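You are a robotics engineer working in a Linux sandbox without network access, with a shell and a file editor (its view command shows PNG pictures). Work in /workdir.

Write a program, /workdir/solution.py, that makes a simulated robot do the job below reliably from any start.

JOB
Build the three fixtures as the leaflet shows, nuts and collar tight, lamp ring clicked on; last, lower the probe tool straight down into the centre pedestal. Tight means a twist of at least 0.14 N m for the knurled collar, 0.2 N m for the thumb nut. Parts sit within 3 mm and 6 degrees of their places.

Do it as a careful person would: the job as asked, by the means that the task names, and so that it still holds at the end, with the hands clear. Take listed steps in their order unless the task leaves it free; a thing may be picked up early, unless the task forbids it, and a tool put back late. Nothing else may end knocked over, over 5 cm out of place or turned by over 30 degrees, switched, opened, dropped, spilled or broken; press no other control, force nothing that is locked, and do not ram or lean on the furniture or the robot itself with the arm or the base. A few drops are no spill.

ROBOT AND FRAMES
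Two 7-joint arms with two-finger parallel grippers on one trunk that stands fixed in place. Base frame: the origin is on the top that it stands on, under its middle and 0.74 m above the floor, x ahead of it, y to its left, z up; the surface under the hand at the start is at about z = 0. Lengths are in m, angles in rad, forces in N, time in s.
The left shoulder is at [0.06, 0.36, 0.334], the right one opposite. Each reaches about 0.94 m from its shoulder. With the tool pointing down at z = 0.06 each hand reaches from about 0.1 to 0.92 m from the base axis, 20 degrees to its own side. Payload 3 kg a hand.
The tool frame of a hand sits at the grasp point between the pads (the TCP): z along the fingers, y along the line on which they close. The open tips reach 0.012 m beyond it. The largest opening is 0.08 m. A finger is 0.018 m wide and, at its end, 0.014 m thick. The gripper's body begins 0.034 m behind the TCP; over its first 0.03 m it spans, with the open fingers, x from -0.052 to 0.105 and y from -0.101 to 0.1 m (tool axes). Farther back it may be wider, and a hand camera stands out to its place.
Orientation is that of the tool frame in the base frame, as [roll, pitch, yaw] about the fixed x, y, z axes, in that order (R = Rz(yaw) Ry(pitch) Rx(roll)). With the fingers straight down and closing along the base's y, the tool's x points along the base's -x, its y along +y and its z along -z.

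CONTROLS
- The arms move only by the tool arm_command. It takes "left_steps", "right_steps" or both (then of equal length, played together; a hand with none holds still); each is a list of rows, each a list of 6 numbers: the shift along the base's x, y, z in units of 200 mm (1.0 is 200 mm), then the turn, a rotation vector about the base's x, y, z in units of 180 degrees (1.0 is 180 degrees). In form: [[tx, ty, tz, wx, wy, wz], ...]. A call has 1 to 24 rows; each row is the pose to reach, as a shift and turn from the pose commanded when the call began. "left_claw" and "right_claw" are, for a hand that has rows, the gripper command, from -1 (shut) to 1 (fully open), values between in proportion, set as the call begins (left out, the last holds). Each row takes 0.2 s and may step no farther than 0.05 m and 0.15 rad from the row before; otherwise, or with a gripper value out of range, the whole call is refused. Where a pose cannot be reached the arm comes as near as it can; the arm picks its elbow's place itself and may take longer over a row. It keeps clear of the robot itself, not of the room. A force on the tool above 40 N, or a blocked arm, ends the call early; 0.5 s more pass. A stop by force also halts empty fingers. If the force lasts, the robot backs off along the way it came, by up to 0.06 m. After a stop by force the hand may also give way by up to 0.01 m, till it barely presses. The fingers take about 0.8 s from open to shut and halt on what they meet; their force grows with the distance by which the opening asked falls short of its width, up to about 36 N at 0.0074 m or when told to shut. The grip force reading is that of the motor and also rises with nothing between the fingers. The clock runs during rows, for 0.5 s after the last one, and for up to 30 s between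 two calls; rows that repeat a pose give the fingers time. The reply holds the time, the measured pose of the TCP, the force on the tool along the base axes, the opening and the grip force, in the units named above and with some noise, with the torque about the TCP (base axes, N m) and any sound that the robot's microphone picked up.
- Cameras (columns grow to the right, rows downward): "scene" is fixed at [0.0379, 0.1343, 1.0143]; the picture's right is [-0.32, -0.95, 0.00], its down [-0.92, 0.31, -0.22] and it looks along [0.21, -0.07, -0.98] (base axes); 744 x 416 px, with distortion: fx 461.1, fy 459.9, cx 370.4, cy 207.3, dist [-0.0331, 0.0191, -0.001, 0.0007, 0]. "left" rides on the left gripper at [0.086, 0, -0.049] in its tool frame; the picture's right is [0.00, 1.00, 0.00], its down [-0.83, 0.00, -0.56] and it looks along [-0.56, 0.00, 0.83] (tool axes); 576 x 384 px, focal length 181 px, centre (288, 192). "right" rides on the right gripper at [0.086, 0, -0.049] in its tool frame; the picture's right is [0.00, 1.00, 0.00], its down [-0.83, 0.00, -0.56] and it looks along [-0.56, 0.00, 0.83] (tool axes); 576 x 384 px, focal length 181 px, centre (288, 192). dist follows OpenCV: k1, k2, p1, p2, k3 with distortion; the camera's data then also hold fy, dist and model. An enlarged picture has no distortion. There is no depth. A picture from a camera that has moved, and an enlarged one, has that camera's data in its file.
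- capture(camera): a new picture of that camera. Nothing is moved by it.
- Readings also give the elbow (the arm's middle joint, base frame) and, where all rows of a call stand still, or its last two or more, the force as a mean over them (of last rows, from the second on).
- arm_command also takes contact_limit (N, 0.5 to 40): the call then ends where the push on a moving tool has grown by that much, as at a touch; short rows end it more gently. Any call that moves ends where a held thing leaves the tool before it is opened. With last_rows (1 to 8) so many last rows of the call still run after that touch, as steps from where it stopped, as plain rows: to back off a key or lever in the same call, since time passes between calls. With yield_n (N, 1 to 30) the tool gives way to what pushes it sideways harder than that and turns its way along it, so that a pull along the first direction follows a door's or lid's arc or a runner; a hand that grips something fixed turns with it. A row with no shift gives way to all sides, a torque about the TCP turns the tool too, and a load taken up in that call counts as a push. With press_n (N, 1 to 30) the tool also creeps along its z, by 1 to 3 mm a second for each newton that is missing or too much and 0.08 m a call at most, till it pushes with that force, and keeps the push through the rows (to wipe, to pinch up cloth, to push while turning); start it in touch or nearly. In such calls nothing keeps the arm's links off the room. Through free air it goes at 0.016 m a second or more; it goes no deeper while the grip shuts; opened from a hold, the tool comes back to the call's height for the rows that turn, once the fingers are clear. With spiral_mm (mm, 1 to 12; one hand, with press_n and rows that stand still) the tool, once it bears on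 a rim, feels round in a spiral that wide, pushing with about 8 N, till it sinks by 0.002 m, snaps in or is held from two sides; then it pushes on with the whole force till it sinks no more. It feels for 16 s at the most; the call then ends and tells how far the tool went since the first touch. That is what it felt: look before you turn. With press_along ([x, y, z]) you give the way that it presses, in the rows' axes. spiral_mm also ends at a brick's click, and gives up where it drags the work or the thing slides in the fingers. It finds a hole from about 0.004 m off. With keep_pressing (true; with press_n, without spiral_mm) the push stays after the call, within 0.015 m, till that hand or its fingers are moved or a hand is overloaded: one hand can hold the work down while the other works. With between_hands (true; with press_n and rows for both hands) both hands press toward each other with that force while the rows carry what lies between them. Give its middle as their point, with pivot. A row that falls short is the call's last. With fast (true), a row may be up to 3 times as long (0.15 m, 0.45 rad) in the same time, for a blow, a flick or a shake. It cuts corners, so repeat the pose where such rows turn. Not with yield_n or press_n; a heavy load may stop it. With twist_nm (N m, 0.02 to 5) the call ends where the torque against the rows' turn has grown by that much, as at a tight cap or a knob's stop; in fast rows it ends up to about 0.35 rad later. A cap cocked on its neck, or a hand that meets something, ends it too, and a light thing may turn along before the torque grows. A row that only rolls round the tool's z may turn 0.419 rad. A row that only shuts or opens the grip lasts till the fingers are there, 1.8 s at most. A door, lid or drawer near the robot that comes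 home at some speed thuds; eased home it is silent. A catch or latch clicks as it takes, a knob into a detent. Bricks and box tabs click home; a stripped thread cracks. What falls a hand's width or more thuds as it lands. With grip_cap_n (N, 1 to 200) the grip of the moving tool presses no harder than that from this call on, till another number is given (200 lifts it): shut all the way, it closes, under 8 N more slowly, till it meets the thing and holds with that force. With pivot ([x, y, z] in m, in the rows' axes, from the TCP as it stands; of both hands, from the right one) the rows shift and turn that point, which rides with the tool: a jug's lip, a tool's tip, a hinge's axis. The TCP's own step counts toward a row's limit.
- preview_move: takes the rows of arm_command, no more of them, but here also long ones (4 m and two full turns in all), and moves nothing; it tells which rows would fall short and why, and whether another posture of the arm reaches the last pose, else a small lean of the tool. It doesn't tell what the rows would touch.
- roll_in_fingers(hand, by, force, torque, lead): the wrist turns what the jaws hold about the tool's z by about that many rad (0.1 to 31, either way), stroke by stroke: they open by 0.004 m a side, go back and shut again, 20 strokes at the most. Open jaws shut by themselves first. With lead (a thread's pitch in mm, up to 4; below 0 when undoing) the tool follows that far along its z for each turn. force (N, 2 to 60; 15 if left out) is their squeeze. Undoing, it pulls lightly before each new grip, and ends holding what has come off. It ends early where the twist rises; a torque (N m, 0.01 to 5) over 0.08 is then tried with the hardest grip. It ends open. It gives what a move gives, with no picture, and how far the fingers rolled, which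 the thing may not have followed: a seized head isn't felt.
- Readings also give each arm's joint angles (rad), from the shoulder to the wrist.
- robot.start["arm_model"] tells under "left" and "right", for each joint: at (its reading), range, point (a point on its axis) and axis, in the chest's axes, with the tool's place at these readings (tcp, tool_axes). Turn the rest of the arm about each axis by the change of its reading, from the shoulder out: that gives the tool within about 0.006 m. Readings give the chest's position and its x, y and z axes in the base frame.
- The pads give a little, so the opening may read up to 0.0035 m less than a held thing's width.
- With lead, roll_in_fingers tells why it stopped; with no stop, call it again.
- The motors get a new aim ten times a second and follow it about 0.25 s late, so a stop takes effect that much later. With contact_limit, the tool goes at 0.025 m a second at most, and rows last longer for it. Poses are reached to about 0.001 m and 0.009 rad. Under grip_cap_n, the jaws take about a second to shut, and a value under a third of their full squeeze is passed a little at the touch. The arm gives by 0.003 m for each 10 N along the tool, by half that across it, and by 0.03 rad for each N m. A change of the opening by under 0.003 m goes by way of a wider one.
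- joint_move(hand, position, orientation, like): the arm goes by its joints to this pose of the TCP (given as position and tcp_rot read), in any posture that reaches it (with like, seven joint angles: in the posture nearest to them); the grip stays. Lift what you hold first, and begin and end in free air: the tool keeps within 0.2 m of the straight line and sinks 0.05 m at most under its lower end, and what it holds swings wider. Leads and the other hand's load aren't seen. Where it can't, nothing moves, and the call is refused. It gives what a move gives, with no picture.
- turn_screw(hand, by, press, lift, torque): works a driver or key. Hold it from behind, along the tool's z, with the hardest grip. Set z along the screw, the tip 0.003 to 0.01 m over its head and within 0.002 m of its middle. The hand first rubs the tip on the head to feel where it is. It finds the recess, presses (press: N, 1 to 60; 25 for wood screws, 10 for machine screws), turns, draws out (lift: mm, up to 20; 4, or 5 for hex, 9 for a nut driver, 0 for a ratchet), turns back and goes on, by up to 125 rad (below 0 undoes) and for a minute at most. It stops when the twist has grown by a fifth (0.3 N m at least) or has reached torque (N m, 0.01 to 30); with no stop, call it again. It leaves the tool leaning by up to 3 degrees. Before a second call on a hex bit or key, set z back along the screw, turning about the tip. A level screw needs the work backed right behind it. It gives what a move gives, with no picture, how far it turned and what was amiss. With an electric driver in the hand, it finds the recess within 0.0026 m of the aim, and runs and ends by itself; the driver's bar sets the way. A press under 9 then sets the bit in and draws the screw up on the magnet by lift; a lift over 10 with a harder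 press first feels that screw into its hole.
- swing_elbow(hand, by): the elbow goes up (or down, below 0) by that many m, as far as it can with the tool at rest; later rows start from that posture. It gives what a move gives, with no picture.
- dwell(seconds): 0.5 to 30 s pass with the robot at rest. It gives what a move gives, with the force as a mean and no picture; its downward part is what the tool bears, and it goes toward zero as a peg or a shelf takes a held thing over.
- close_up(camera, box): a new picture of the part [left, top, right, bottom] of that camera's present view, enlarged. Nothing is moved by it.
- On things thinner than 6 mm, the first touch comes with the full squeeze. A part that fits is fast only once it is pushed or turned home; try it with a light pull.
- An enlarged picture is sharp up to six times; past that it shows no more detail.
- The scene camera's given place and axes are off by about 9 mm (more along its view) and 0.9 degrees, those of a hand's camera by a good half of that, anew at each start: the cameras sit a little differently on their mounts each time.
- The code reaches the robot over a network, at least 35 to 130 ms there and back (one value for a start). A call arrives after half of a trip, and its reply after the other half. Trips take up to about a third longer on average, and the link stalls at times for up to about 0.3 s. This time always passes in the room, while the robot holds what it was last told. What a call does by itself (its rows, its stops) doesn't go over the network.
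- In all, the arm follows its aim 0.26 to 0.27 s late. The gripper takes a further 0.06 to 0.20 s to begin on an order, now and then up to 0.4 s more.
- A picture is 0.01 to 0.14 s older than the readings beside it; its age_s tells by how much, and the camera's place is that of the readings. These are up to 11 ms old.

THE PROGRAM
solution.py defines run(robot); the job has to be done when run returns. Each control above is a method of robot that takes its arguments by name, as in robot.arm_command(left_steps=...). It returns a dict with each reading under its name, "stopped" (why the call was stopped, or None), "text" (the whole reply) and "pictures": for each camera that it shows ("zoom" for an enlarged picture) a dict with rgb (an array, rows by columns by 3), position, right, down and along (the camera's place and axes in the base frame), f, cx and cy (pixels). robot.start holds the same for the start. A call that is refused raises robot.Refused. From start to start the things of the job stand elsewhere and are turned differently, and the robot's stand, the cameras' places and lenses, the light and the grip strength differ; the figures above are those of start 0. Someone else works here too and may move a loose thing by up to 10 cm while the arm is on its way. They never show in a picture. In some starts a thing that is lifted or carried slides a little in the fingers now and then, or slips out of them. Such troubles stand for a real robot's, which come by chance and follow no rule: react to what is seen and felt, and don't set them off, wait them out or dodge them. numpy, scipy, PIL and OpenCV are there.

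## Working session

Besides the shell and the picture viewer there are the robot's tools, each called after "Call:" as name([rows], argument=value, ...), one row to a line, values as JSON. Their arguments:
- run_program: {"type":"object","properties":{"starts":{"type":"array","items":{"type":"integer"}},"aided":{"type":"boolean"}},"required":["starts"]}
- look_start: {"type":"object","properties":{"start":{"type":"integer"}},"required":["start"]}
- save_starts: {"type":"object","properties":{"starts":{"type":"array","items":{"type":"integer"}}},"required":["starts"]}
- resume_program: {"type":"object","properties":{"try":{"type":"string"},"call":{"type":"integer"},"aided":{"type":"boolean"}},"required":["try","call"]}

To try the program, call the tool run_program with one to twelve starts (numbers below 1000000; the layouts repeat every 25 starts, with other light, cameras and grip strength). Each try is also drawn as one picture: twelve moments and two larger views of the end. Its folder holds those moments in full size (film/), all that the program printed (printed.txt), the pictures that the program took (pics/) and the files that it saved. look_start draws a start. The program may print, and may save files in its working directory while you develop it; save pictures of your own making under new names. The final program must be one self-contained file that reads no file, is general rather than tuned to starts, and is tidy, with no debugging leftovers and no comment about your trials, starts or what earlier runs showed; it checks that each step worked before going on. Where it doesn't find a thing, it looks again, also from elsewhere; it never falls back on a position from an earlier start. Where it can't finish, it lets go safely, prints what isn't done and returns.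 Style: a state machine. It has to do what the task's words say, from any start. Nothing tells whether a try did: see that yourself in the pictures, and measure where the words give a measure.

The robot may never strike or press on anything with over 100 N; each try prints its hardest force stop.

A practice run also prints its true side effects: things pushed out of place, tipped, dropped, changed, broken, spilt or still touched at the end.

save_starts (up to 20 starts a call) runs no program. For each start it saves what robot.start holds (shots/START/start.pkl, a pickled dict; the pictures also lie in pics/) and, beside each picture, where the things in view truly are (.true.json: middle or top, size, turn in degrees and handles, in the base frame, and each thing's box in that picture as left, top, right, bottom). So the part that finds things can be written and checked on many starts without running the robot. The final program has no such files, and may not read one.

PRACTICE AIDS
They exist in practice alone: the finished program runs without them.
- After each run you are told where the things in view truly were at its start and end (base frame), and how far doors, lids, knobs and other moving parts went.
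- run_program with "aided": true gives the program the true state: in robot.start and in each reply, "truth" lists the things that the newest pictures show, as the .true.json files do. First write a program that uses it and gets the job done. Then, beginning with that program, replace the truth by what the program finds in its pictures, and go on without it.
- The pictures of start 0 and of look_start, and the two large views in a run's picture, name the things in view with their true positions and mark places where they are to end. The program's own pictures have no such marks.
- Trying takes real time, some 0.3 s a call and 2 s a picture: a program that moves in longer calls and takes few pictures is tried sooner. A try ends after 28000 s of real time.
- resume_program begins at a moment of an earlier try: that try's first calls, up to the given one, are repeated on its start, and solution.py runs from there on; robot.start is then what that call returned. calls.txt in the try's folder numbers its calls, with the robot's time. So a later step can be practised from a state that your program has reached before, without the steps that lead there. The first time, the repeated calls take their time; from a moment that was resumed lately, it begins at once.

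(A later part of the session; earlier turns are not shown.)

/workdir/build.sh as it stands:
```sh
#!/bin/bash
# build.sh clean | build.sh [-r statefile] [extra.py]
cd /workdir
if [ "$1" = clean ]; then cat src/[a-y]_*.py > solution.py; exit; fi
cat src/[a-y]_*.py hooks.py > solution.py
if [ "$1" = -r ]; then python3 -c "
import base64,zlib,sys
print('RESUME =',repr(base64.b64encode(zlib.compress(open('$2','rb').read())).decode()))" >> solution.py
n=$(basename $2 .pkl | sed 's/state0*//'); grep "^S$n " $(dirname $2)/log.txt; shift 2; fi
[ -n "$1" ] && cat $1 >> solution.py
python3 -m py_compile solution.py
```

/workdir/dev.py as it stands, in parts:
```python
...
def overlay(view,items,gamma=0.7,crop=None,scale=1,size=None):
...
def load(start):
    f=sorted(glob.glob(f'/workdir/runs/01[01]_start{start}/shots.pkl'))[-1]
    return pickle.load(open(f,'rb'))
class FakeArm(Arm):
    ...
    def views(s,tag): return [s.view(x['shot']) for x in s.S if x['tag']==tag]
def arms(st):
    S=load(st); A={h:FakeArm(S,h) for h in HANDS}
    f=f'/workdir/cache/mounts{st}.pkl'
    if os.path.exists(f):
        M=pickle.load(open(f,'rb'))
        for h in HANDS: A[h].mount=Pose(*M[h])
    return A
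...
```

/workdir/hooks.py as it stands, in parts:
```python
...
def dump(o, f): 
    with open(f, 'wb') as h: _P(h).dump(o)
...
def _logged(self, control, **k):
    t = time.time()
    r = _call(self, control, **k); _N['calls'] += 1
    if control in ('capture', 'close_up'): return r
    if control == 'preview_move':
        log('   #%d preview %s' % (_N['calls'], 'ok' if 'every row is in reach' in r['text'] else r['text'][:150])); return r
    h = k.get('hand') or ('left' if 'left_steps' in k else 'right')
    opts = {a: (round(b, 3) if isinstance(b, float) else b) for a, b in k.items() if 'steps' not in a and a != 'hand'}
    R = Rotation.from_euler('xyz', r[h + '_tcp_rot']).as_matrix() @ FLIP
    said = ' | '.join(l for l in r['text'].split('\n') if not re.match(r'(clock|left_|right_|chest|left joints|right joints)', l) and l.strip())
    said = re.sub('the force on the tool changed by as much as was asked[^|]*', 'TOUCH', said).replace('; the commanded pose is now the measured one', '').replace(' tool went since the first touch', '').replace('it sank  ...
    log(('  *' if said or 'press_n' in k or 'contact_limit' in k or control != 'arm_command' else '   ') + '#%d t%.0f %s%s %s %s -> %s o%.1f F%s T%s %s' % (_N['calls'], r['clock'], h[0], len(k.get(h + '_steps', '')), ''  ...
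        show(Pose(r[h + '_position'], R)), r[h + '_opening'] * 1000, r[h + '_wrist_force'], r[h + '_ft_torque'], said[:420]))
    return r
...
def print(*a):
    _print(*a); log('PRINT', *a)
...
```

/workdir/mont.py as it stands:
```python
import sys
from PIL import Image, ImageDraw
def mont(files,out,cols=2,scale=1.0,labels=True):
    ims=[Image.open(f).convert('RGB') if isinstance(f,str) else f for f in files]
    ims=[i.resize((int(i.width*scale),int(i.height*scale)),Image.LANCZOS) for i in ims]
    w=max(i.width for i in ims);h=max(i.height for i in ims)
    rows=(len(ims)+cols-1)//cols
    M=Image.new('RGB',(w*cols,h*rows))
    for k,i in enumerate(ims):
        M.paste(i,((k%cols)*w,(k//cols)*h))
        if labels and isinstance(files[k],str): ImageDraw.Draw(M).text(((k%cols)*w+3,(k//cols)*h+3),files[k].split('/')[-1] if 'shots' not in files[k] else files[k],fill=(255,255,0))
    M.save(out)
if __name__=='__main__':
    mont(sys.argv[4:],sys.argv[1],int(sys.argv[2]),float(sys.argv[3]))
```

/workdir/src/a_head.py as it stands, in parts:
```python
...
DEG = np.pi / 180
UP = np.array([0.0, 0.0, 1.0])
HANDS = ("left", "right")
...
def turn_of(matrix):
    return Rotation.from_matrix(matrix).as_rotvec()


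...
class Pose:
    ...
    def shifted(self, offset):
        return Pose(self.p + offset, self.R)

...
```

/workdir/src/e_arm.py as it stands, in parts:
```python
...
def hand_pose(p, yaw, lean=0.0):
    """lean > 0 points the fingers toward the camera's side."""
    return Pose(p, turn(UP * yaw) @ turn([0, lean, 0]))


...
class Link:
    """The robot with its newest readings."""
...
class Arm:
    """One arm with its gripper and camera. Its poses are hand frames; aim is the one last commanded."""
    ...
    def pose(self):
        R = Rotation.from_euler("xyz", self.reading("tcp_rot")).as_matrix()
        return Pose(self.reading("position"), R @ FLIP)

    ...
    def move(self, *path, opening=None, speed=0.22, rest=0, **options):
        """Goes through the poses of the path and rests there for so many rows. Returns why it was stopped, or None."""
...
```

```bash
cd /workdir; W=420 ./lg
```

```text
S72 #205 RELEASE chrome barrel height 9.05
  *#206 t666 l1  {left_claw: -0.305} -> (307.7 84.0 55.0 y-47.6 t0.7) o27.8 F[0.6, 0.4, 0.1] stops so far: 2, the hardest at 40 N
  *#207 t668 l5   -> (307.5 83.2 99.7 y-47.6 t0.7) o27.8 F[0.1, -0.4, -0.3] stops so far: 2, the hardest at 40 N
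  FIT29 refine chrome barrel sup 0.59 n288 d=[ 0.44 -0.1  -0.05] (307.9 84.3 22.6 y-90.0 t0.1)
S75 #208 INSPECT steel plate 
  *#210 t670 l5   -> (320.3 256.8 99.5 y-30.1 t0.1) o27.8 F[0.7, 0.2, 0.9] stops so far: 2, the hardest at 40 N
  *#211 t671 l3   -> (320.8 257.4 74.8 y-30.2 t0.2) o27.8 F[-0.1, 0.7, -0.6] stops so far: 2, the hardest at 40 N
  *#214 t674 l10   -> (321.9 256.5 75.3 y30.0 t0.0) o27.8 F[-0.4, -0.5, 0.1] stops so far: 2, the hardest at 40 N
  FIT30 slanted steel plate sup 0.90 n589 d=[0.64 0.24 4.21] (322.7 256.7 1.0 y85.9 t4.5)
S77 #216 APPROACH steel plate left grip (0.0 0.0 12.7 y180.0 t0.0) w38 goal (310.2 81.2 23.6 y90.0 t0.0) final
  *#217 t682 l16  {left_claw: 0.145} -> (322.4 262.4 74.8 y-94.2 t4.4) o45.8 F[1.1, 0.0, -0.6] stops so far: 2, the hardest at 40 N
  *#218 t684 l3  {left_claw: 0.145} -> (322.4 260.6 58.7 y-94.2 t4.6) o45.8 F[-0.6, 0.1, 1.1] stops so far: 2, the hardest at 40 N
  FIT31 refine steel plate sup 0.99 n274 d=[-0.12 -0.88 -0.12] (322.5 255.8 0.9 y85.9 t4.5)
  *#220 t686 l4   -> (321.5 257.6 20.2 y-94.2 t4.6) o45.8 F[0.4, 0.5, 0.2] stops so far: 2, the hardest at 40 N
  *#221 t687 l1   -> (322.7 257.6 21.3 y-94.2 t4.6) o45.8 F[-0.3, 0.5, 0.1] stops so far: 2, the hardest at 40 N
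  *#222 t688 l1  {cl: 6} -> (323.1 256.4 14.5 y-94.2 t4.6) o45.8 F[0.6, 0.0, -1.0] stops so far: 2, the hardest at 40 N
  *#223 t689 l1  {left_claw: -1.0} -> (323.0 256.5 14.6 y-94.2 t4.6) o37.0 F[-1.0, -0.3, 0.7] stops so far: 2, the hardest at 40 N
  *#224 t691 l4   -> (323.9 263.1 93.7 y-94.2 t4.6) o37.0 F[0.9, -0.3, -0.9] stops so far: 2, the hardest at 40 N
  *#225 t692 l5   -> (312.7 78.7 91.9 y-89.9 t0.1) o37.0 F[0.2, 0.9, 0.1] stops so far: 2, the hardest at 40 N
  *#226 t694 l3   -> (313.1 78.6 80.0 y-90.0 t0.1) o37.0 F[-0.5, -0.3, -0.5] stops so far: 2, the hardest at 40 N
  FIT32 in_hand steel plate sup 0.92 n238 d=[ 0.87 -0.36  0.22] (312.8 79.3 66.7 y89.9 t0.2)
  FIT33 refine rotary base sup 0.87 n172 d=[-0.17  0.43 -0.06] (310.0 67.6 11.6 y-90.3 t0.3)
  *#228 t695 l2   -> (311.8 79.6 65.5 y-90.0 t0.1) o37.0 F[0.3, 0.5, -0.1] stops so far: 2, the hardest at 40 N
  *#229 t696 l1   -> (309.4 81.5 67.0 y-90.1 t0.1) o37.0 F[-0.4, 0.4, -1.0] stops so far: 2, the hardest at 40 N
  *#230 t697 l1   -> (310.8 82.5 66.6 y-90.0 t0.1) o37.0 F[-0.1, 1.1, -0.8] stops so far: 2, the hardest at 40 N
  *#231 t698 l1   -> (311.6 81.0 66.4 y-90.0 t0.2) o37.0 F[0.3, 0.1, -0.8] stops so far: 2, the hardest at 40 N
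  *#232 t698 l1  {cl: 7} -> (311.4 80.7 63.9 y-90.0 t0.2) o37.0 F[-0.1, -0.2, -0.1] stops so far: 2, the hardest at 40 N | stop row 1: TOUCH
  *#233 t705 l3  {press_n: 10, spiral_mm: 2} -> (309.9 80.4 37.1 y-90.1 t0.4) o37.0 F[1.6, 1.1, 0.7] the left: [-0.0016, 0.0001, -0.0267] | stops so far: 2, the hardest at 40 N | stop row 3: SANK
S82 #233 RELEASE steel plate height 0.04
  *#234 t707 l1  {left_claw: 0.145} -> (309.8 80.4 37.1 y-90.1 t0.3) o45.8 F[0.2, 0.1, 0.1] stops so far: 2, the hardest at 40 N
  *#235 t708 l5   -> (308.4 80.3 81.7 y-90.1 t0.3) o45.8 F[-0.1, 0.5, 0.3] stops so far: 2, the hardest at 40 N
  FIT34 refine steel plate sup 0.92 n188 d=[0.28 0.05 0.12] (310.1 81.1 23.7 y89.5 t0.0)
S86 #237 APPROACH brass core left grip (0.0 0.0 36.5 y45.0 t0.0) w18 goal (307.9 84.2 34.9 y-90.0 t0.0) final
  *#238 t710 l1   -> (308.6 80.0 97.1 y-90.1 t0.3) o45.8 F[-1.4, -0.3, -0.3] stops so far: 2, the hardest at 40 N
  *#239 t712 l6  {left_claw: -0.355} -> (403.6 247.7 96.9 y-44.8 t0.3) o26.0 F[-0.6, -0.5, 1.1] stops so far: 2, the hardest at 40 N
  *#240 t713 l3  {left_claw: -0.355} -> (402.9 247.5 84.3 y-45.0 t0.1) o26.0 F[1.1, 0.2, 0.5] stops so far: 2, the hardest at 40 N
  FIT35 refine brass core sup 0.95 n224 d=[0.9  0.19 0.01] (405.0 246.2 4.1 y-92.6 t0.1)
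  *#242 t715 l4   -> (404.4 246.4 49.6 y-47.7 t0.1) o26.0 F[0.7, -0.4, -0.2] stops so far: 2, the hardest at 40 N
  *#243 t716 l1  {cl: 6} -> (404.6 246.6 39.8 y-47.6 t0.1) o26.0 F[0.2, 0.2, 0.6] stops so far: 2, the hardest at 40 N
  *#244 t716 l1  {left_claw: -1.0} -> (404.6 246.6 39.8 y-47.6 t0.1) o16.7 F[-0.2, -0.2, 0.6] stops so far: 2, the hardest at 40 N
  *#245 t718 l3   -> (405.4 245.4 109.0 y-47.6 t0.1) o16.7 F[-0.5, -0.6, -0.8] stops so far: 2, the hardest at 40 N
  *#246 t720 l7   -> (307.1 84.3 110.2 y-45.2 t0.2) o16.4 F[0.3, -0.7, -1.1] stops so far: 2, the hardest at 40 N
  FIT36 in_hand brass core sup 0.97 n232 d=[-0.21 -0.51 -0.12] (308.0 83.4 74.4 y-90.3 t0.1)
  FIT37 refine chrome barrel sup 0.58 n269 d=[-0.61 -0.11 -0.02] (307.3 84.1 22.6 y-90.0 t0.1)
  *#248 t721 l2   -> (306.2 84.5 96.1 y-45.2 t0.2) o16.4 F[0.1, -0.3, -0.4] stops so far: 2, the hardest at 40 N
  *#249 t722 l1  {cl: 7} -> (306.6 84.7 87.4 y-45.2 t0.2) o16.6 F[0.6, -0.4, 1.0] stops so far: 2, the hardest at 40 N | stop row 1: TOUCH
  *#250 t740 l3  {press_n: 10, spiral_mm: 2} -> (313.0 81.9 81.5 y-44.2 t0.4) o16.3 F[0.8, -2.1, 7.2] the left: [0.0057, -0.0026, -0.0054] | stops so far: 2, the hardest at 40 N
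S91 #250 RELEASE brass core height 10.75
  *#251 t742 l1  {left_claw: -0.355} -> (313.0 81.7 81.5 y-44.2 t0.4) o25.3 F[-0.7, 0.0, 0.7] stops so far: 2, the hardest at 40 N
  *#252 t743 l5   -> (310.8 83.8 124.8 y-44.7 t0.4) o25.3 F[-0.5, 0.0, 0.3] stops so far: 2, the hardest at 40 N
  FIT38 refine brass core sup 0.55 n214 d=[-0.32 -3.81  0.03] (313.7 77.4 45.7 y-88.7 t0.0)
  *#254 t746 l7   -> (311.1 83.6 278.9 y-44.7 t0.5) o25.3 F[0.8, -0.1, -0.4] stops so far: 2, the hardest at 40 N
  *#255 t749 l11   -> (357.8 480.1 278.9 y-0.3 t0.2) o25.3 F[0.3, -0.4, -1.0] stops so far: 2, the hardest at 40 N
S95 #256 APPROACH blue ring right grip (0.0 0.0 13.2 y90.0 t0.0) w30 goal (307.3 84.1 35.5 y30.0 t0.0) final
  *#257 t755 r23  {right_claw: -0.055} -> (232.5 196.4 280.2 y92.5 t0.6) o37.5 F[-1.0, -0.5, -0.4] stops so far: 2, the hardest at 40 N
  *#258 t757 r8  {right_claw: -0.055} -> (233.4 197.0 56.4 y92.5 t0.5) o37.5 F[-0.3, -0.2, 0.8] stops so far: 2, the hardest at 40 N
  FIT39 refine blue ring sup 0.96 n352 d=[ 0.37 -0.15 -0.1 ] (234.5 193.5 -0.2 y0.1 t0.0)
  *#260 t759 r4   -> (233.2 195.4 21.7 y92.5 t0.5) o37.5 F[-0.1, 0.7, 0.7] stops so far: 2, the hardest at 40 N
  *#261 t760 r1   -> (235.0 193.6 24.5 y89.9 t0.0) o37.5 F[-0.2, -0.4, -0.3] stops so far: 2, the hardest at 40 N
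  *#262 t761 r1   -> (234.8 193.6 24.4 y89.9 t0.0) o37.5 F[-0.5, 0.7, -0.9] stops so far: 2, the hardest at 40 N
  *#263 t762 r1  {cl: 6} -> (234.7 193.9 14.6 y89.9 t0.0) o37.5 F[0.2, -0.1, -1.3] stops so far: 2, the hardest at 40 N
  *#264 t763 r1  {right_claw: -1.0} -> (235.5 193.4 14.3 y89.9 t0.0) o29.2 F[0.0, 0.1, -0.1] stops so far: 2, the hardest at 40 N
  *#265 t764 r4   -> (235.2 194.6 109.3 y89.9 t0.0) o29.2 F[-0.5, 0.1, -0.9] stops so far: 2, the hardest at 40 N
  *#266 t766 r4   -> (305.8 85.0 109.6 y119.8 t0.2) o29.2 F[0.5, 0.2, 0.0] stops so far: 2, the hardest at 40 N
  *#267 t767 r3   -> (306.2 84.5 96.5 y119.9 t0.1) o29.2 F[0.2, 0.3, -0.7] stops so far: 2, the hardest at 40 N
  FIT40 in_hand blue ring sup 0.98 n303 d=[-1.67  0.59  0.02] (306.2 84.7 82.4 y29.8 t0.9)
  FIT41 refine chrome barrel sup 0.81 n116 d=[1.35 0.01 0.01] (308.6 84.2 22.6 y-90.0 t0.0)
  *#269 t768 r2   -> (309.0 84.7 81.8 y119.9 t0.9) o29.2 F[-0.6, -0.5, 0.0] stops so far: 2, the hardest at 40 N
  *#270 t769 r1   -> (308.9 83.5 81.7 y119.9 t0.9) o29.2 F[0.3, 0.0, 0.2] stops so far: 2, the hardest at 40 N
  *#271 t771 r1  {cl: 7} -> (310.3 83.5 65.6 y119.9 t0.8) o29.2 F[-1.0, 0.4, 0.5] stops so far: 2, the hardest at 40 N | stop row 1: TOUCH
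  *#272 t774 r3  {press_n: 10, spiral_mm: 2} -> (309.4 83.1 43.6 y119.9 t0.9) o29.2 F[-0.5, -0.2, 0.3] the right: [-0.0004, -0.0004, -0.0216] | stops so far: 2, the hardest at 40 N | stop row 3: SANK
S100 #272 RELEASE blue ring height -6.35
  *#273 t775 r1  {right_claw: -0.055} -> (309.4 83.1 43.5 y119.9 t0.9) o37.6 F[0.4, 0.3, 0.3] stops so far: 2, the hardest at 40 N
  *#274 t777 r5   -> (310.9 83.1 88.4 y119.9 t0.8) o37.6 F[0.0, 0.0, 0.0] stops so far: 2, the hardest at 40 N
  FIT42 refine blue ring sup 1.00 n261 d=[-0.23  0.    0.04] (309.1 83.4 29.2 y30.0 t0.0)
  *#276 t780 r8   -> (311.4 81.2 281.6 y120.0 t0.9) o37.6 F[0.6, -0.7, 0.8] stops so far: 2, the hardest at 40 N
  *#277 t784 r17   -> (361.5 -480.6 279.0 y-0.1 t0.1) o37.6 F[0.1, 0.9, -0.5] stops so far: 2, the hardest at 40 N
S104 #278 APPROACH spring contact left grip (0.0 0.0 41.0 y30.0 t0.0) w11 goal (310.3 -50.0 24.1 y-90.0 t0.0) final
  *#279 t786 l8  {left_claw: -0.53} -> (401.4 203.5 280.4 y-60.4 t0.3) o18.2 F[0.0, 0.1, 0.5] stops so far: 2, the hardest at 40 N
  *#280 t788 l7  {left_claw: -0.53} -> (403.1 205.5 87.8 y-60.3 t0.2) o18.2 F[0.3, 0.5, 0.3] stops so far: 2, the hardest at 40 N
  FIT43 refine spring contact sup 0.97 n183 d=[0.67 0.05 0.  ] (404.8 204.0 4.0 y-90.0 t0.0)
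  *#282 t790 l3   -> (403.7 203.5 57.0 y-60.3 t0.2) o18.2 F[-0.8, -0.3, 0.8] stops so far: 2, the hardest at 40 N
  *#283 t791 l1   -> (404.9 203.6 59.9 y-60.2 t0.2) o18.2 F[-0.2, 0.6, -1.4] stops so far: 2, the hardest at 40 N
  *#284 t792 l1  {cl: 6} -> (404.8 203.4 46.0 y-60.3 t0.2) o18.2 F[0.5, 0.1, 0.0] stops so far: 2, the hardest at 40 N
  *#285 t793 l1  {left_claw: -1.0} -> (404.7 203.4 46.1 y-60.3 t0.2) o9.8 F[-0.9, 0.5, 0.5] stops so far: 2, the hardest at 40 N
  *#286 t795 l4   -> (404.4 203.8 123.4 y-60.3 t0.2) o9.8 F[-0.5, 0.5, -0.1] stops so far: 2, the hardest at 40 N
  *#287 t797 l7   -> (311.5 -50.6 122.3 y-60.3 t0.3) o9.8 F[0.3, 0.4, 0.0] stops so far: 2, the hardest at 40 N
  *#288 t798 l3   -> (311.0 -49.9 110.2 y-60.3 t0.2) o9.8 F[0.8, 0.5, 0.3] stops so far: 2, the hardest at 40 N
  FIT44 in_hand spring contact sup 0.31 n175 d=[ 0.23  0.21 -0.1 ] (309.3 -49.3 68.2 y-90.3 t0.3)
  FIT45 refine pedestal block sup 0.70 n414 d=[-0.39 -0.07 -0.03] (320.9 -50.0 12.1 y-89.5 t0.1)
  *#290 t800 l2   -> (310.1 -50.3 95.7 y-60.3 t0.2) o9.8 F[0.9, -0.8, 0.0] stops so far: 2, the hardest at 40 N
  *#291 t800 l1   -> (311.9 -50.4 96.8 y-60.3 t0.2) o9.8 F[0.4, 0.6, -1.2] stops so far: 2, the hardest at 40 N
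  *#292 t801 l1   -> (311.1 -51.1 95.5 y-60.3 t0.2) o9.8 F[0.3, -0.1, -0.2] stops so far: 2, the hardest at 40 N
  *#293 t803 l1  {cl: 7} -> (310.9 -51.4 72.2 y-60.2 t0.2) o9.8 F[-0.2, -0.1, -0.3] stops so far: 2, the hardest at 40 N | stop row 1: TOUCH
  *#294 t810 l3  {press_n: 10, spiral_mm: 2} -> (307.7 -50.1 64.2 y-59.7 t0.6) o9.9 F[0.6, -0.1, 0.2] the left: [-0.0031, 0.0013, 0.0001] | stops so far: 2, the hardest at 40 N | stop row 3: SANK
S109 #294 RELEASE spring contact height -2.07
  *#295 t812 l1  {left_claw: -0.53} -> (307.7 -50.1 64.1 y-59.7 t0.6) o19.0 F[0.8, 0.4, 0.7] stops so far: 2, the hardest at 40 N
  *#296 t813 l5   -> (307.4 -49.4 109.1 y-59.7 t0.6) o19.0 F[1.1, -0.7, 0.3] stops so far: 2, the hardest at 40 N
  FIT46 refine spring contact sup 0.95 n115 d=[ 2.64 -0.27  0.03] (309.6 -49.9 22.1 y-90.0 t0.0)
S113 #298 APPROACH green cell left grip (0.0 0.0 25.0 y0.0 t0.0) w14 goal (346.2 -49.8 16.2 y0.0 t0.0) final
  *#299 t817 l12  {left_claw: -0.448} -> (421.3 372.4 109.8 y-0.1 t0.1) o22.0 F[0.1, -1.0, 0.2] stops so far: 2, the hardest at 40 N
  *#300 t818 l3  {left_claw: -0.448} -> (423.0 372.5 70.2 y-0.2 t0.2) o22.0 F[-0.3, 1.1, 0.2] stops so far: 2, the hardest at 40 N
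  FIT47 refine green cell sup 1.00 n203 d=[ 0.46  0.27 -0.07] (422.3 374.0 -0.1 y-0.0 t0.1)
  *#302 t820 l3   -> (421.5 373.5 39.9 y-0.2 t0.2) o22.0 F[0.4, -1.1, -0.5] stops so far: 2, the hardest at 40 N
  *#303 t821 l1   -> (423.4 373.3 39.0 y-0.2 t0.2) o22.0 F[0.1, -0.3, 0.2] stops so far: 2, the hardest at 40 N
  *#304 t821 l1   -> (421.9 374.7 40.3 y-0.1 t0.2) o22.0 F[-0.7, -0.7, -1.2] stops so far: 2, the hardest at 40 N
  *#305 t822 l1   -> (421.7 373.7 40.3 y-0.2 t0.2) o22.0 F[-0.1, -0.1, -0.1] stops so far: 2, the hardest at 40 N
  *#306 t823 l1  {cl: 6} -> (421.8 373.8 26.0 y-0.2 t0.2) o22.0 F[0.6, -0.3, -0.4] stops so far: 2, the hardest at 40 N
  *#307 t824 l1  {left_claw: -1.0} -> (421.8 373.9 26.0 y-0.2 t0.2) o13.3 F[0.3, -0.8, 1.4] stops so far: 2, the hardest at 40 N
  *#308 t826 l2   -> (421.8 373.7 70.8 y-0.1 t0.2) o13.3 F[-0.8, 0.0, -0.6] stops so far: 2, the hardest at 40 N
  *#309 t829 l14   -> (347.5 -48.3 70.0 y-0.0 t0.1) o13.3 F[-0.7, 0.0, -0.5] stops so far: 2, the hardest at 40 N
  FIT48 in_hand green cell sup 0.63 n141 d=[0.54 0.85 0.27] (347.0 -48.6 44.3 y-0.1 t0.4)
  FIT49 refine pedestal block sup 0.83 n362 d=[ 0.08  0.1  -0.  ] (321.0 -49.9 12.1 y-90.1 t0.1)
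  *#311 t830 l2   -> (346.9 -48.8 55.1 y-0.0 t0.5) o13.3 F[0.0, -0.6, -0.3] stops so far: 2, the hardest at 40 N
  *#312 t831 l1   -> (347.0 -50.0 55.1 y-0.0 t0.5) o13.3 F[0.9, -0.3, -0.3] stops so far: 2, the hardest at 40 N
  *#313 t832 l1   -> (346.8 -50.0 54.2 y-0.0 t0.5) o13.3 F[-0.4, -0.6, 0.9] stops so far: 2, the hardest at 40 N
  *#314 t833 l1  {cl: 7} -> (346.9 -50.2 54.2 y-0.0 t0.5) o13.3 F[0.3, 0.1, 0.4] stops so far: 2, the hardest at 40 N | stop row 1: TOUCH
  *#315 t837 l3  {press_n: 10, spiral_mm: 2} -> (344.6 -50.7 44.2 y-0.0 t0.4) o13.3 F[-0.2, 1.3, 1.5] the left: [-0.0025, -0.0003, -0.01] | stops so far: 2, the hardest at 40 N | stop row 3: SANK
S118 #315 RELEASE green cell height 2.25
  *#316 t838 l1  {left_claw: -0.448} -> (344.6 -50.7 44.1 y-0.0 t0.4) o22.4 F[0.5, 0.0, 0.5] stops so far: 2, the hardest at 40 N
  *#317 t840 l5   -> (345.8 -49.7 88.1 y-0.0 t0.4) o22.4 F[-0.6, 0.4, 0.0] stops so far: 2, the hardest at 40 N
  FIT50 refine green cell sup 1.00 n148 d=[ 0.85  0.51 -0.01] (344.8 -50.5 18.4 y0.0 t0.0)
S122 #319 APPROACH pedestal barrel left grip (0.0 0.0 56.0 y45.0 t0.0) w17 goal (310.0 -49.9 22.1 y-90.0 t0.0) final
  *#320 t842 l1   -> (345.5 -49.3 104.3 y-0.0 t0.4) o22.4 F[0.1, -0.6, -0.6] stops so far: 2, the hardest at 40 N
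  *#321 t844 l8  {left_claw: -0.375} -> (402.6 162.4 105.5 y-45.0 t0.0) o25.2 F[-0.9, 0.0, -0.1] stops so far: 2, the hardest at 40 N
  FIT51 refine pedestal barrel sup 0.94 n286 d=[ 0.18  0.48 -0.01] (404.3 162.4 4.0 y-90.0 t0.1)
  *#323 t846 l3   -> (403.1 162.5 80.8 y-45.0 t0.1) o25.2 F[-0.4, -0.1, 0.5] stops so far: 2, the hardest at 40 N
  *#324 t846 l1   -> (405.4 163.2 81.0 y-44.9 t0.1) o25.2 F[1.0, 0.0, 0.1] stops so far: 2, the hardest at 40 N
  *#325 t847 l1   -> (404.0 162.3 80.9 y-44.9 t0.1) o25.2 F[-0.2, 0.2, -0.4] stops so far: 2, the hardest at 40 N
  *#326 t848 l1  {cl: 6} -> (404.1 162.2 61.4 y-45.0 t0.1) o25.2 F[0.2, 0.3, 0.6] stops so far: 2, the hardest at 40 N
  *#327 t850 l1  {left_claw: -1.0} -> (404.2 162.3 61.4 y-45.0 t0.1) o16.3 F[0.6, 1.3, 0.2] stops so far: 2, the hardest at 40 N
  *#328 t851 l4   -> (403.6 162.3 140.1 y-44.9 t0.1) o16.3 F[-0.3, 0.1, -1.1] stops so far: 2, the hardest at 40 N
  *#329 t853 l8   -> (312.8 -52.1 140.1 y-44.9 t0.1) o16.3 F[0.3, 0.6, -0.2] stops so far: 2, the hardest at 40 N
  FIT52 in_hand pedestal barrel sup 0.96 n257 d=[ 3.01 -0.25  0.1 ] (313.8 -52.4 82.9 y-90.0 t1.0)
  FIT53 refine pedestal block sup 0.75 n379 d=[-0.59  0.02  0.07] (320.4 -49.9 12.2 y-90.1 t0.1)
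  *#331 t855 l2   -> (309.2 -51.9 126.1 y-45.0 t1.0) o16.3 F[-0.3, -0.3, -0.7] stops so far: 2, the hardest at 40 N
  *#332 t855 l1   -> (309.9 -49.8 125.9 y-44.9 t1.1) o16.3 F[0.1, 0.2, -1.3] stops so far: 2, the hardest at 40 N
  *#333 t858 l2  {cl: 7} -> (310.3 -50.0 89.3 y-44.9 t1.1) o16.3 F[0.4, 0.3, -0.1] stops so far: 2, the hardest at 40 N | stop row 2: TOUCH
  *#334 t875 l3  {press_n: 10, spiral_mm: 2} -> (310.3 -50.7 88.9 y-46.0 t1.0) o16.3 F[2.1, 2.5, 6.5] the left: [0.0, -0.0006, -0.0003] | stops so far: 2, the hardest at 40 N
S127 #334 RELEASE pedestal barrel height 9.46
  *#335 t876 l1  {left_claw: -0.375} -> (310.2 -50.5 88.8 y-46.0 t1.1) o25.5 F[-0.7, -0.5, -0.9] stops so far: 2, the hardest at 40 N
  *#336 t878 l5   -> (309.0 -52.0 130.2 y-45.0 t0.9) o25.5 F[-0.7, 0.6, 1.0] stops so far: 2, the hardest at 40 N
  FIT54 refine pedestal barrel sup 0.99 n250 d=[-0.88  0.25  0.04] (309.7 -50.1 31.7 y-90.0 t0.1)
  *#338 t881 l7   -> (311.0 -53.4 278.9 y-45.1 t1.2) o25.5 F[0.7, -0.8, -0.5] stops so far: 2, the hardest at 40 N
  *#339 t884 l16   -> (357.2 479.8 276.7 y1.0 t0.6) o25.5 F[-0.3, -1.0, 0.3] stops so far: 2, the hardest at 40 N
   #340 preview right hand would fall short: row 14, 15, 16, 17, 18 (row 14: the arm would meet the other arm; short by 0.026 m and 0.035 rad; another posture of the 
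   #341 preview right hand would fall short: row 14 (row 14: the arm would meet the other arm; short by 0.012 m and 0.017 rad; another posture of the arm reaches the 
   #342 preview right hand would fall short: row 14, 15, 16, 17, 18, 19 (row 14: the arm would meet the other arm; short by 0.026 m and 0.0 rad; another posture of th
   #343 preview right hand would fall short: row 14 (row 14: the arm would meet the other arm; short by 0.012 m and 0.017 rad; another posture of the arm reaches the 
   #344 preview right hand would fall short: row 14 (row 14: the arm would meet the other arm; short by 0.011 m and 0.017 rad; another posture of the arm reaches the 
   #345 preview right hand would fall short: row 14 (row 14: the arm would meet the other arm; short by 0.011 m and 0.035 rad; another posture of the arm reaches the 
   #346 preview right hand would fall short: row 14 (row 14: the arm would meet the other arm; short by 0.011 m and 0.035 rad; another posture of the arm reaches the 
   #347 preview right hand would fall short: row 13, 14, 15, 16, 17, 18, 19, 20, 21, 22, 23 (row 13: the arm would meet the robots body; short by 0.031 m and 1.606 r
   #348 preview right hand would fall short: row 14, 15, 16, 17, 18, 19 (row 14: the arm would meet the other arm; short by 0.045 m and 0.0 rad; another posture of th
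S131 #349 APPROACH knurled collar left grip (0.0 0.0 16.4 y-30.0 t25.0) w27 goal (265.0 175.0 0.0 y-11.1 t0.0) STAGE
  *#350 t894 l7  {left_claw: -0.12} -> (331.6 197.4 279.2 y-29.0 t25.1) o35.1 F[0.5, 0.3, -0.1] stops so far: 2, the hardest at 40 N
  *#351 t897 l8  {left_claw: -0.12} -> (242.2 250.0 56.2 y-28.7 t25.1) o35.1 F[0.4, -0.5, -0.4] stops so far: 2, the hardest at 40 N
  FIT55 refine knurled collar sup 0.95 n244 d=[-0.14  0.37  0.06] (225.8 260.9 0.1 y-0.0 t0.0)
  *#353 t898 l4   -> (228.7 257.3 25.5 y-28.7 t25.1) o35.1 F[-0.1, 0.1, -0.3] stops so far: 2, the hardest at 40 N
  *#354 t899 l1   -> (230.5 258.3 28.3 y-30.4 t25.0) o35.1 F[-0.3, -0.3, 0.0] stops so far: 2, the hardest at 40 N
  *#355 t900 l1  {cl: 6} -> (226.4 261.2 16.7 y-30.2 t25.0) o35.1 F[0.0, 0.3, -0.1] stops so far: 2, the hardest at 40 N
  *#356 t901 l1  {left_claw: -1.0} -> (226.4 261.3 16.7 y-30.2 t25.0) o27.1 F[0.4, 0.8, -0.7] stops so far: 2, the hardest at 40 N
  *#357 t902 l1   -> (229.0 259.4 24.6 y-30.1 t25.0) o27.1 F[-0.2, 1.0, -0.4] stops so far: 2, the hardest at 40 N
  *#358 t904 l5   -> (264.9 174.9 25.0 y-41.3 t25.0) o27.1 F[-0.4, 0.2, -0.6] stops so far: 2, the hardest at 40 N
  *#359 t905 l1  {cl: 3} -> (265.3 174.4 16.8 y-41.3 t25.0) o27.1 F[-0.2, -0.1, -0.7] stops so far: 2, the hardest at 40 N | stop row 1: TOUCH
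S134 #359 RELEASE knurled collar height 0.30
  *#360 t906 l1  {left_claw: -0.12} -> (265.2 174.4 16.7 y-41.3 t25.0) o34.9 F[0.6, 0.3, 0.1] stops so far: 2, the hardest at 40 N
  *#361 t908 l5   -> (279.8 163.1 57.2 y-41.3 t25.0) o34.9 F[0.8, -0.7, 0.3] stops so far: 2, the hardest at 40 N
  FIT56 refine knurled collar sup 0.95 n286 d=[0.35 0.24 0.03] (265.3 174.6 0.3 y-11.1 t0.0)
   #363 preview left hand would fall short: row 6 (row 6: joint 4 at its end (1 is at the shoulder); short by 0.007 m and 0.0 rad; another posture of the arm reaches 
   #364 preview left hand would fall short: row 6 (row 6: joint 4 at its end (1 is at the shoulder); short by 0.007 m and 0.0 rad; another posture of the arm reaches 
   #365 preview left hand would fall short: row 7 (row 7: joint 4 at its end (1 is at the shoulder); short by 0.007 m and 0.0 rad; another posture of the arm reaches 
   #366 preview left hand would fall short: row 7, 11 (row 7: joint 4 at its end (1 is at the shoulder); short by 0.007 m and 0.0 rad; another posture of the arm reac
   #367 preview left hand would fall short: row 6 (row 6: joint 4 at its end (1 is at the shoulder); short by 0.007 m and 0.0 rad; another posture of the arm reaches 
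   #368 preview left hand would fall short: row 8, 12 (row 8: joint 4 at its end (1 is at the shoulder); short by 0.007 m and 0.0 rad; another posture of the arm reac
   #369 preview left hand would fall short: row 7 (row 7: joint 4 at its end (1 is at the shoulder); short by 0.007 m and 0.0 rad; another posture of the arm reaches 
   #370 preview left hand would fall short: row 6, 7, 9, 10, 11, 12, 13, 14, 15 (row 6: the arm would meet the robots body; short by 0.001 m and 0.087 rad; another p
  *#371 t914 l11   -> (358.7 94.3 279.4 y-41.3 t24.9) o34.9 F[0.7, 0.1, -0.1] stops so far: 2, the hardest at 40 N
  *#372 t916 l11   -> (359.9 480.6 279.3 y0.1 t0.2) o34.9 F[-0.1, 0.4, -0.5] stops so far: 2, the hardest at 40 N
S137 #373 APPROACH knurled collar right grip (0.0 0.0 15.0 y75.0 t0.0) w27 goal (309.8 -50.1 54.7 y-15.0 t0.0) final
  *#374 t922 r22  {right_claw: -0.12} -> (268.2 175.5 276.8 y64.0 t0.2) o34.9 F[-0.1, 0.4, -0.1] stops so far: 2, the hardest at 40 N
  *#375 t925 r7  {right_claw: -0.12} -> (267.7 174.1 59.8 y64.0 t0.2) o34.9 F[-0.3, 0.6, 0.4] stops so far: 2, the hardest at 40 N
  FIT57 refine knurled collar sup 0.92 n322 d=[-0.2  -0.69  0.03] (265.1 173.9 0.4 y-11.1 t0.0)
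  *#377 t927 r3   -> (266.3 173.3 26.9 y64.0 t0.2) o34.9 F[0.6, 0.2, 0.2] stops so far: 2, the hardest at 40 N
  *#378 t928 r1   -> (264.9 174.4 28.4 y64.0 t0.2) o34.9 F[-0.5, -0.9, -0.2] stops so far: 2, the hardest at 40 N
  *#379 t929 r1  {cl: 6} -> (264.9 173.7 15.3 y64.0 t0.2) o34.9 F[-0.2, 0.5, -0.3] stops so far: 2, the hardest at 40 N
  *#380 t930 r1  {right_claw: -1.0} -> (264.9 173.6 15.2 y64.0 t0.2) o26.4 F[-0.2, 0.5, 0.0] stops so far: 2, the hardest at 40 N
  *#381 t931 r5   -> (266.0 173.0 123.9 y64.0 t0.2) o26.4 F[0.5, -0.2, -0.7] stops so far: 2, the hardest at 40 N
  *#382 t934 r8   -> (310.1 -51.6 125.0 y60.0 t0.2) o26.4 F[-0.3, -0.6, -0.7] stops so far: 2, the hardest at 40 N
  FIT58 in_hand knurled collar sup 0.98 n256 d=[ 0.17  0.07 -0.36] (310.3 -51.3 109.7 y-15.1 t0.3)
  FIT59 refine pedestal barrel sup 0.95 n225 d=[0.26 0.   0.05] (310.0 -50.1 31.7 y-90.0 t0.1)
  *#384 t935 r2   -> (310.2 -51.5 110.8 y59.9 t0.5) o26.4 F[-0.4, 0.3, -0.8] stops so far: 2, the hardest at 40 N
  *#385 t936 r1   -> (310.4 -50.4 110.5 y60.0 t0.5) o26.4 F[0.1, -0.6, 0.9] stops so far: 2, the hardest at 40 N
  *#386 t937 r2  {cl: 7} -> (310.4 -49.0 102.3 y60.0 t0.5) o26.4 F[-0.9, -0.4, -1.0] stops so far: 2, the hardest at 40 N | stop row 1: TOUCH
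  *#387 t959 r0 roll_in_fingers {by: 31, force: 20, torque: 0.21, lead: 1.0} -> (310.6 -50.2 98.9 y89.9 t0.5) o16.8 F[-0.7, -0.5, 0.6] stops so far: 2, the hardest at 40 N | fingers rolled: 2.618 | strokes: 2 | stopped: the grip shut on nothing
S143 #387 RELEASE knurled collar height 28.98
  *#388 t960 r1  {right_claw: -0.12} -> (310.6 -50.2 98.8 y89.9 t0.5) o34.7 F[-0.1, -0.4, 0.7] stops so far: 2, the hardest at 40 N
  *#389 t962 r5   -> (309.5 -50.0 143.5 y89.9 t0.5) o34.7 F[-0.4, 0.4, 0.7] stops so far: 2, the hardest at 40 N
  FIT60 refine knurled collar sup 0.39 n321 d=[-0.15 -2.54  0.  ] (310.5 -52.4 83.7 y-15.0 t0.0)
S147 #390 GIVE_UP lamp ring 
PRINT Stopped: no way to grip it
PRINT Not done: lamp ring, reader housing, key tool, stylus tool, probe tool
```

```bash
cd /workdir; sed -i "s/(clock|left_|right_|chest|left joints|right joints)/(clock|left_|right_|chest|left joints|right joints|stops so far)/" hooks.py; cat > x.py <<'E'
def run(robot):
    link=Link(robot); a=Arm(link,'left'); out=[]
    def rec(tag): out.append((tag,(a.pose.p-a.aim.p)*1000,turn_of(a.pose.R@a.aim.R.T)/DEG))
    A=hand_pose((0.31,0.08,0.12),-50*DEG); B=hand_pose((0.38,0.3,0.12),-20*DEG); C=hand_pose((0.31,-0.05,0.12),-70*DEG)
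    a.move(B.shifted(UP*.1))
    for mode in ('plain','rest','slow','cl','wiggle','ease'):
        for P in (A,B,C):
            if mode=='ease':
                a.move(P.shifted(UP*0.04),P.shifted(UP*0.02),P.shifted(UP*0.008),P.shifted(UP*0.003),P.shifted(UP*0.001),P,P)
                rec(mode+'0')
            else:
                a.move(P.shifted(UP*0.04)); rec(mode+'0')
                if mode=='plain': a.move(P)
                if mode=='rest': a.move(P,rest=6)
                if mode=='slow': a.move(P,speed=0.04)
                if mode=='cl': a.move(P,contact_limit=6)
                if mode=='wiggle': a.move(P,P.shifted(UP*0.002),P,P.shifted(UP*0.002),P)
                rec('1')
            for k in range(3): a.move(P.shifted(-UP*0.004*(k+1))); rec('d')
    pickle.dump(out,open('out.pkl','wb'))
E
./build.sh x.py
```

```text
(no output)
```

Call:
run_program(starts=[3])

```text
start 3: the program ran to its end; ended at 111 s after 88 calls; force stops 0; side effects: none; picture: runs/019_start3/film.png
truly, at the start (base frame, m): rotary base middle [0.136, 0.098, 0.009], turned -124.0 degrees; steel plate middle [0.323, 0.257, 0.004], turned -94.0 degrees; chrome barrel middle [0.405, 0.288, 0.022], turned -90.0 degrees; blue ring middle [0.234, 0.194, 0.005], turned -59.0 degrees; brass core middle [0.405, 0.246, 0.02], turned -90.0 degrees; trial key tool middle [0.405, -0.325, 0.056], turned -90.0 degrees; pedestal block middle [0.318, -0.467, 0.02], turned -74.0 degrees; green cell middle [0.422, 0.374, 0.013], turned -102.0 degrees; spring contact middle [0.405, 0.204, 0.024], turned -90.0 degrees; pedestal barrel middle [0.405, 0.162, 0.035], turned -90.0 degrees; trial probe tool middle [0.405, -0.269, 0.047], turned -90.0 degrees; nest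 base middle [0.249, -0.306, 0.006], turned -98.0 degrees; reader housing middle [0.337, -0.328, 0.007], turned -101.0 degrees; trial stylus tool middle [0.405, -0.381, 0.047], turned -90.0 degrees; knurled collar middle [0.226, 0.26, 0.007], turned -88.0 degrees; lamp ring middle [0.297, 0.406, 0.005], turned -109.0 degrees
truly, at the end (base frame, m): rotary base middle [0.136, 0.098, 0.009], turned -124.0 degrees; steel plate middle [0.323, 0.257, 0.004], turned -94.0 degrees; chrome barrel middle [0.405, 0.288, 0.022], turned -90.0 degrees; blue ring middle [0.234, 0.194, 0.005], turned -59.0 degrees; brass core middle [0.405, 0.246, 0.02], turned -90.0 degrees; trial key tool middle [0.405, -0.325, 0.056], turned -90.0 degrees; pedestal block middle [0.318, -0.467, 0.02], turned -74.0 degrees; green cell middle [0.422, 0.374, 0.013], turned -102.0 degrees; spring contact middle [0.405, 0.204, 0.024], turned -90.0 degrees; pedestal barrel middle [0.405, 0.162, 0.035], turned -90.0 degrees; trial probe tool middle [0.405, -0.269, 0.047], turned -90.0 degrees; nest base middle [0.249, -0.306, 0.006], turned -98.0 degrees; reader housing middle [0.337, -0.328, 0.007], turned -101.0 degrees; trial stylus tool middle [0.405, -0.381, 0.047], turned -90.0 degrees; knurled collar middle [0.226, 0.26, 0.007], turned -88.0 degrees; lamp ring middle [0.297, 0.406, 0.005], turned -109.0 degrees
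```

```bash
cd /workdir; python3 - <<'E'
import pickle,glob,numpy as np
o=pickle.load(open(sorted(glob.glob('runs/*/out.pkl'))[-1],'rb'))
for t,p,w in o: print(('\n%-8s'%t if t.endswith('0') else '|'),'%4.1f %4.1f %4.1f a%.1f'%(*p,np.linalg.norm(w)),end=' ')
E
```

```text
plain0    0.7 -0.7 -2.3 a0.2 | -1.6 -1.0  0.2 a0.2 | -1.7  0.2 -0.6 a0.3 | -1.4 -0.2 -0.2 a0.2 | -0.8  0.7 -0.2 a0.2 
plain0   -0.6  1.2 -0.8 a0.3 | -1.2  1.6 -0.6 a0.1 | -1.5  1.7 -0.8 a0.1 | -0.2  0.3 -0.3 a0.1 | -1.0  0.6 -1.1 a0.1 
plain0   -1.5 -1.4  0.9 a0.2 | -1.4 -0.3  0.0 a0.3 | -1.5 -0.5 -1.0 a0.3 | -0.6  0.6 -0.6 a0.2 |  0.0  0.3 -0.7 a0.3 
rest0     0.5  0.8 -0.6 a0.2 |  0.4  0.3 -0.8 a0.2 |  0.3  0.3 -0.3 a0.2 |  1.5 -0.1  0.2 a0.2 |  1.6 -0.1 -0.5 a0.2 
rest0     1.0  1.3 -0.4 a0.3 |  2.5  0.0  0.5 a0.1 |  2.0  0.1  0.8 a0.1 |  2.0  0.0  0.3 a0.1 |  0.9  0.0 -0.3 a0.1 
rest0     0.4 -2.6  1.7 a0.2 | -0.1 -0.4  1.9 a0.2 | -0.6  0.2  0.3 a0.2 | -0.6 -0.0  1.8 a0.2 | -0.8 -0.2  1.3 a0.2 
slow0    -0.4  0.6 -1.0 a0.2 |  0.4  0.7  0.4 a0.2 | -0.1  0.4  0.2 a0.2 | -0.1  0.5 -0.2 a0.2 |  0.1  0.4  0.2 a0.2 
slow0     0.5 -0.6  1.5 a0.2 |  0.4  0.4  0.9 a0.1 |  0.5  0.3  0.3 a0.1 |  0.7  0.2  1.0 a0.2 | -0.1  0.0  0.8 a0.1 
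slow0     0.5 -0.3  1.4 a0.3 |  0.7  0.8 -0.4 a0.2 |  0.9  0.6 -0.3 a0.3 |  0.8 -0.6  0.2 a0.3 |  0.8 -0.4  0.1 a0.2 
cl0       0.7  1.0 -2.3 a0.2 |  0.2  0.1 -1.0 a0.1 |  0.2  1.0 -0.8 a0.1 |  0.3  0.9 -0.2 a0.1 |  0.4 -0.0 -1.0 a0.1 
cl0       1.0 -1.1 -0.2 a0.3 |  2.3 -0.7  0.6 a0.3 |  2.4 -0.7  0.0 a0.3 |  1.5 -0.5  0.0 a0.3 |  0.5  0.7 -0.2 a0.3 
cl0       0.5 -1.3  0.5 a0.2 |  1.3 -0.2  0.0 a0.2 |  1.3 -0.0  0.8 a0.2 |  1.4 -0.1  0.3 a0.2 |  0.9  0.9 -0.2 a0.2 
wiggle0  -2.0  1.3 -1.0 a0.4 |  0.7  0.2 -0.1 a0.3 |  0.2  0.2  0.0 a0.3 | -0.9  0.3 -0.8 a0.3 | -0.9  0.3  0.4 a0.1 
wiggle0   2.5  1.3  0.1 a0.5 |  0.5  0.3 -0.6 a0.3 |  0.3  0.3  0.3 a0.3 |  0.4  0.1  0.6 a0.3 |  0.3  0.2 -0.4 a0.3 
wiggle0  -1.5 -0.9  0.4 a0.2 |  0.4 -0.3 -0.5 a0.3 | -0.2  0.5 -0.2 a0.3 | -0.1  0.5  0.1 a0.3 |  0.3 -0.5  0.0 a0.3 
ease0     0.5 -0.3  0.3 a0.3 | -0.5 -0.0 -0.1 a0.3 | -0.6  0.2 -0.5 a0.3 | -0.3  1.1  0.2 a0.3 
ease0    -0.3 -0.1  0.5 a0.1 |  0.9 -0.3  0.5 a0.1 |  1.2  0.7  0.3 a0.1 |  0.0  0.8  0.5 a0.1 
ease0     0.1  0.1  0.6 a0.1 |  0.3 -0.1  1.0 a0.1 |  0.0 -0.1  0.6 a0.1 |  0.1 -0.1  0.6 a0.1 
```

View /workdir/runs/018_start3/film.png

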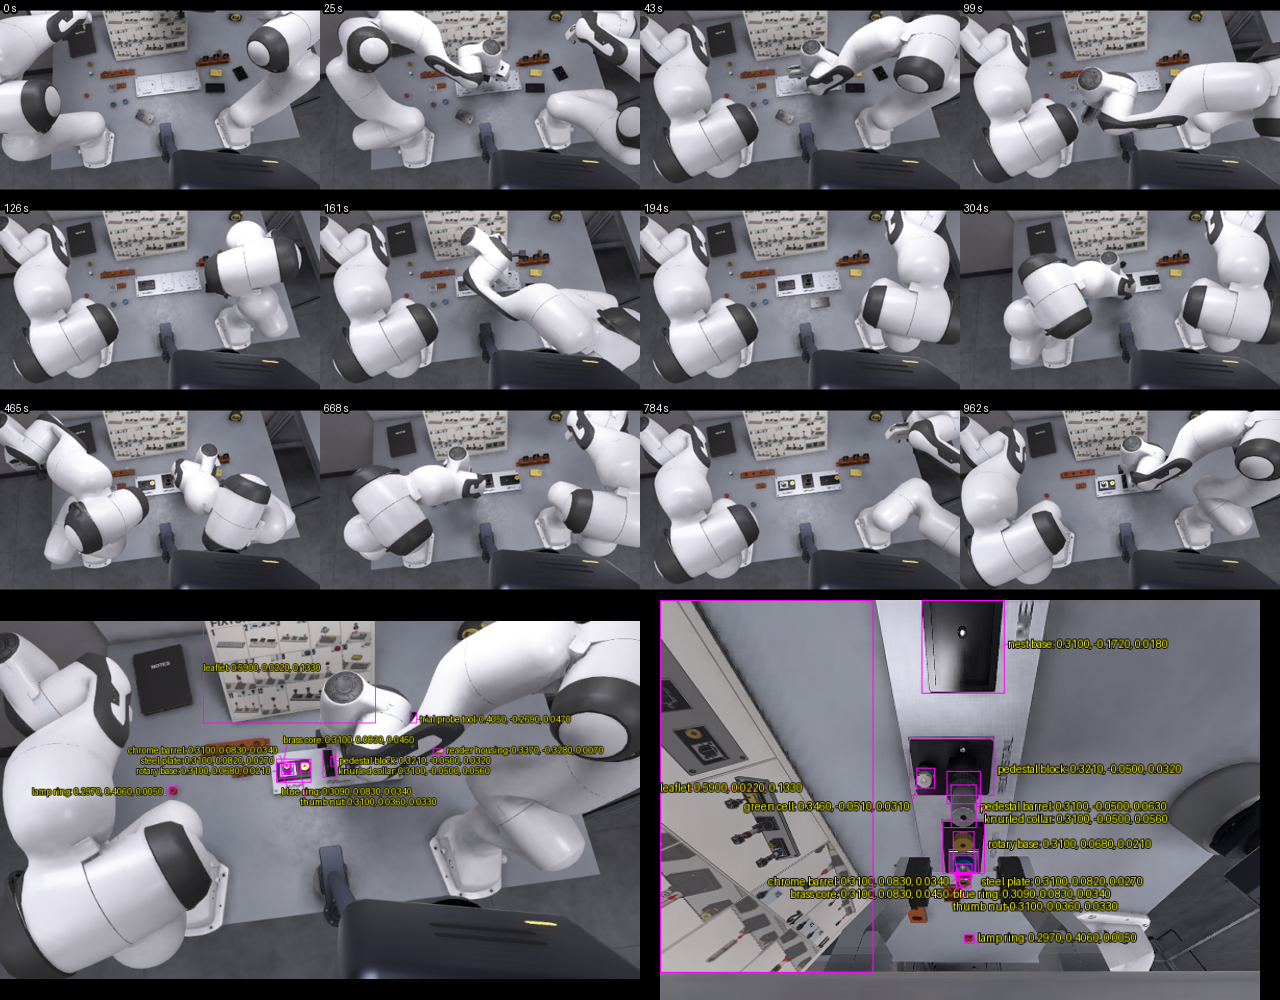

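```bash
cd /workdir; python3 - <<'E'
from dev import *
ims=[]
for st in (0,2,5,7,9,11):
    A=arms(st)
    for h in HANDS:
        v=A[h].views('full')[0]; im=overlay(v,[]); ims.append(im)
mont(ims,'v/a.png',4,0.62)
E
```

```text
(no output)
```

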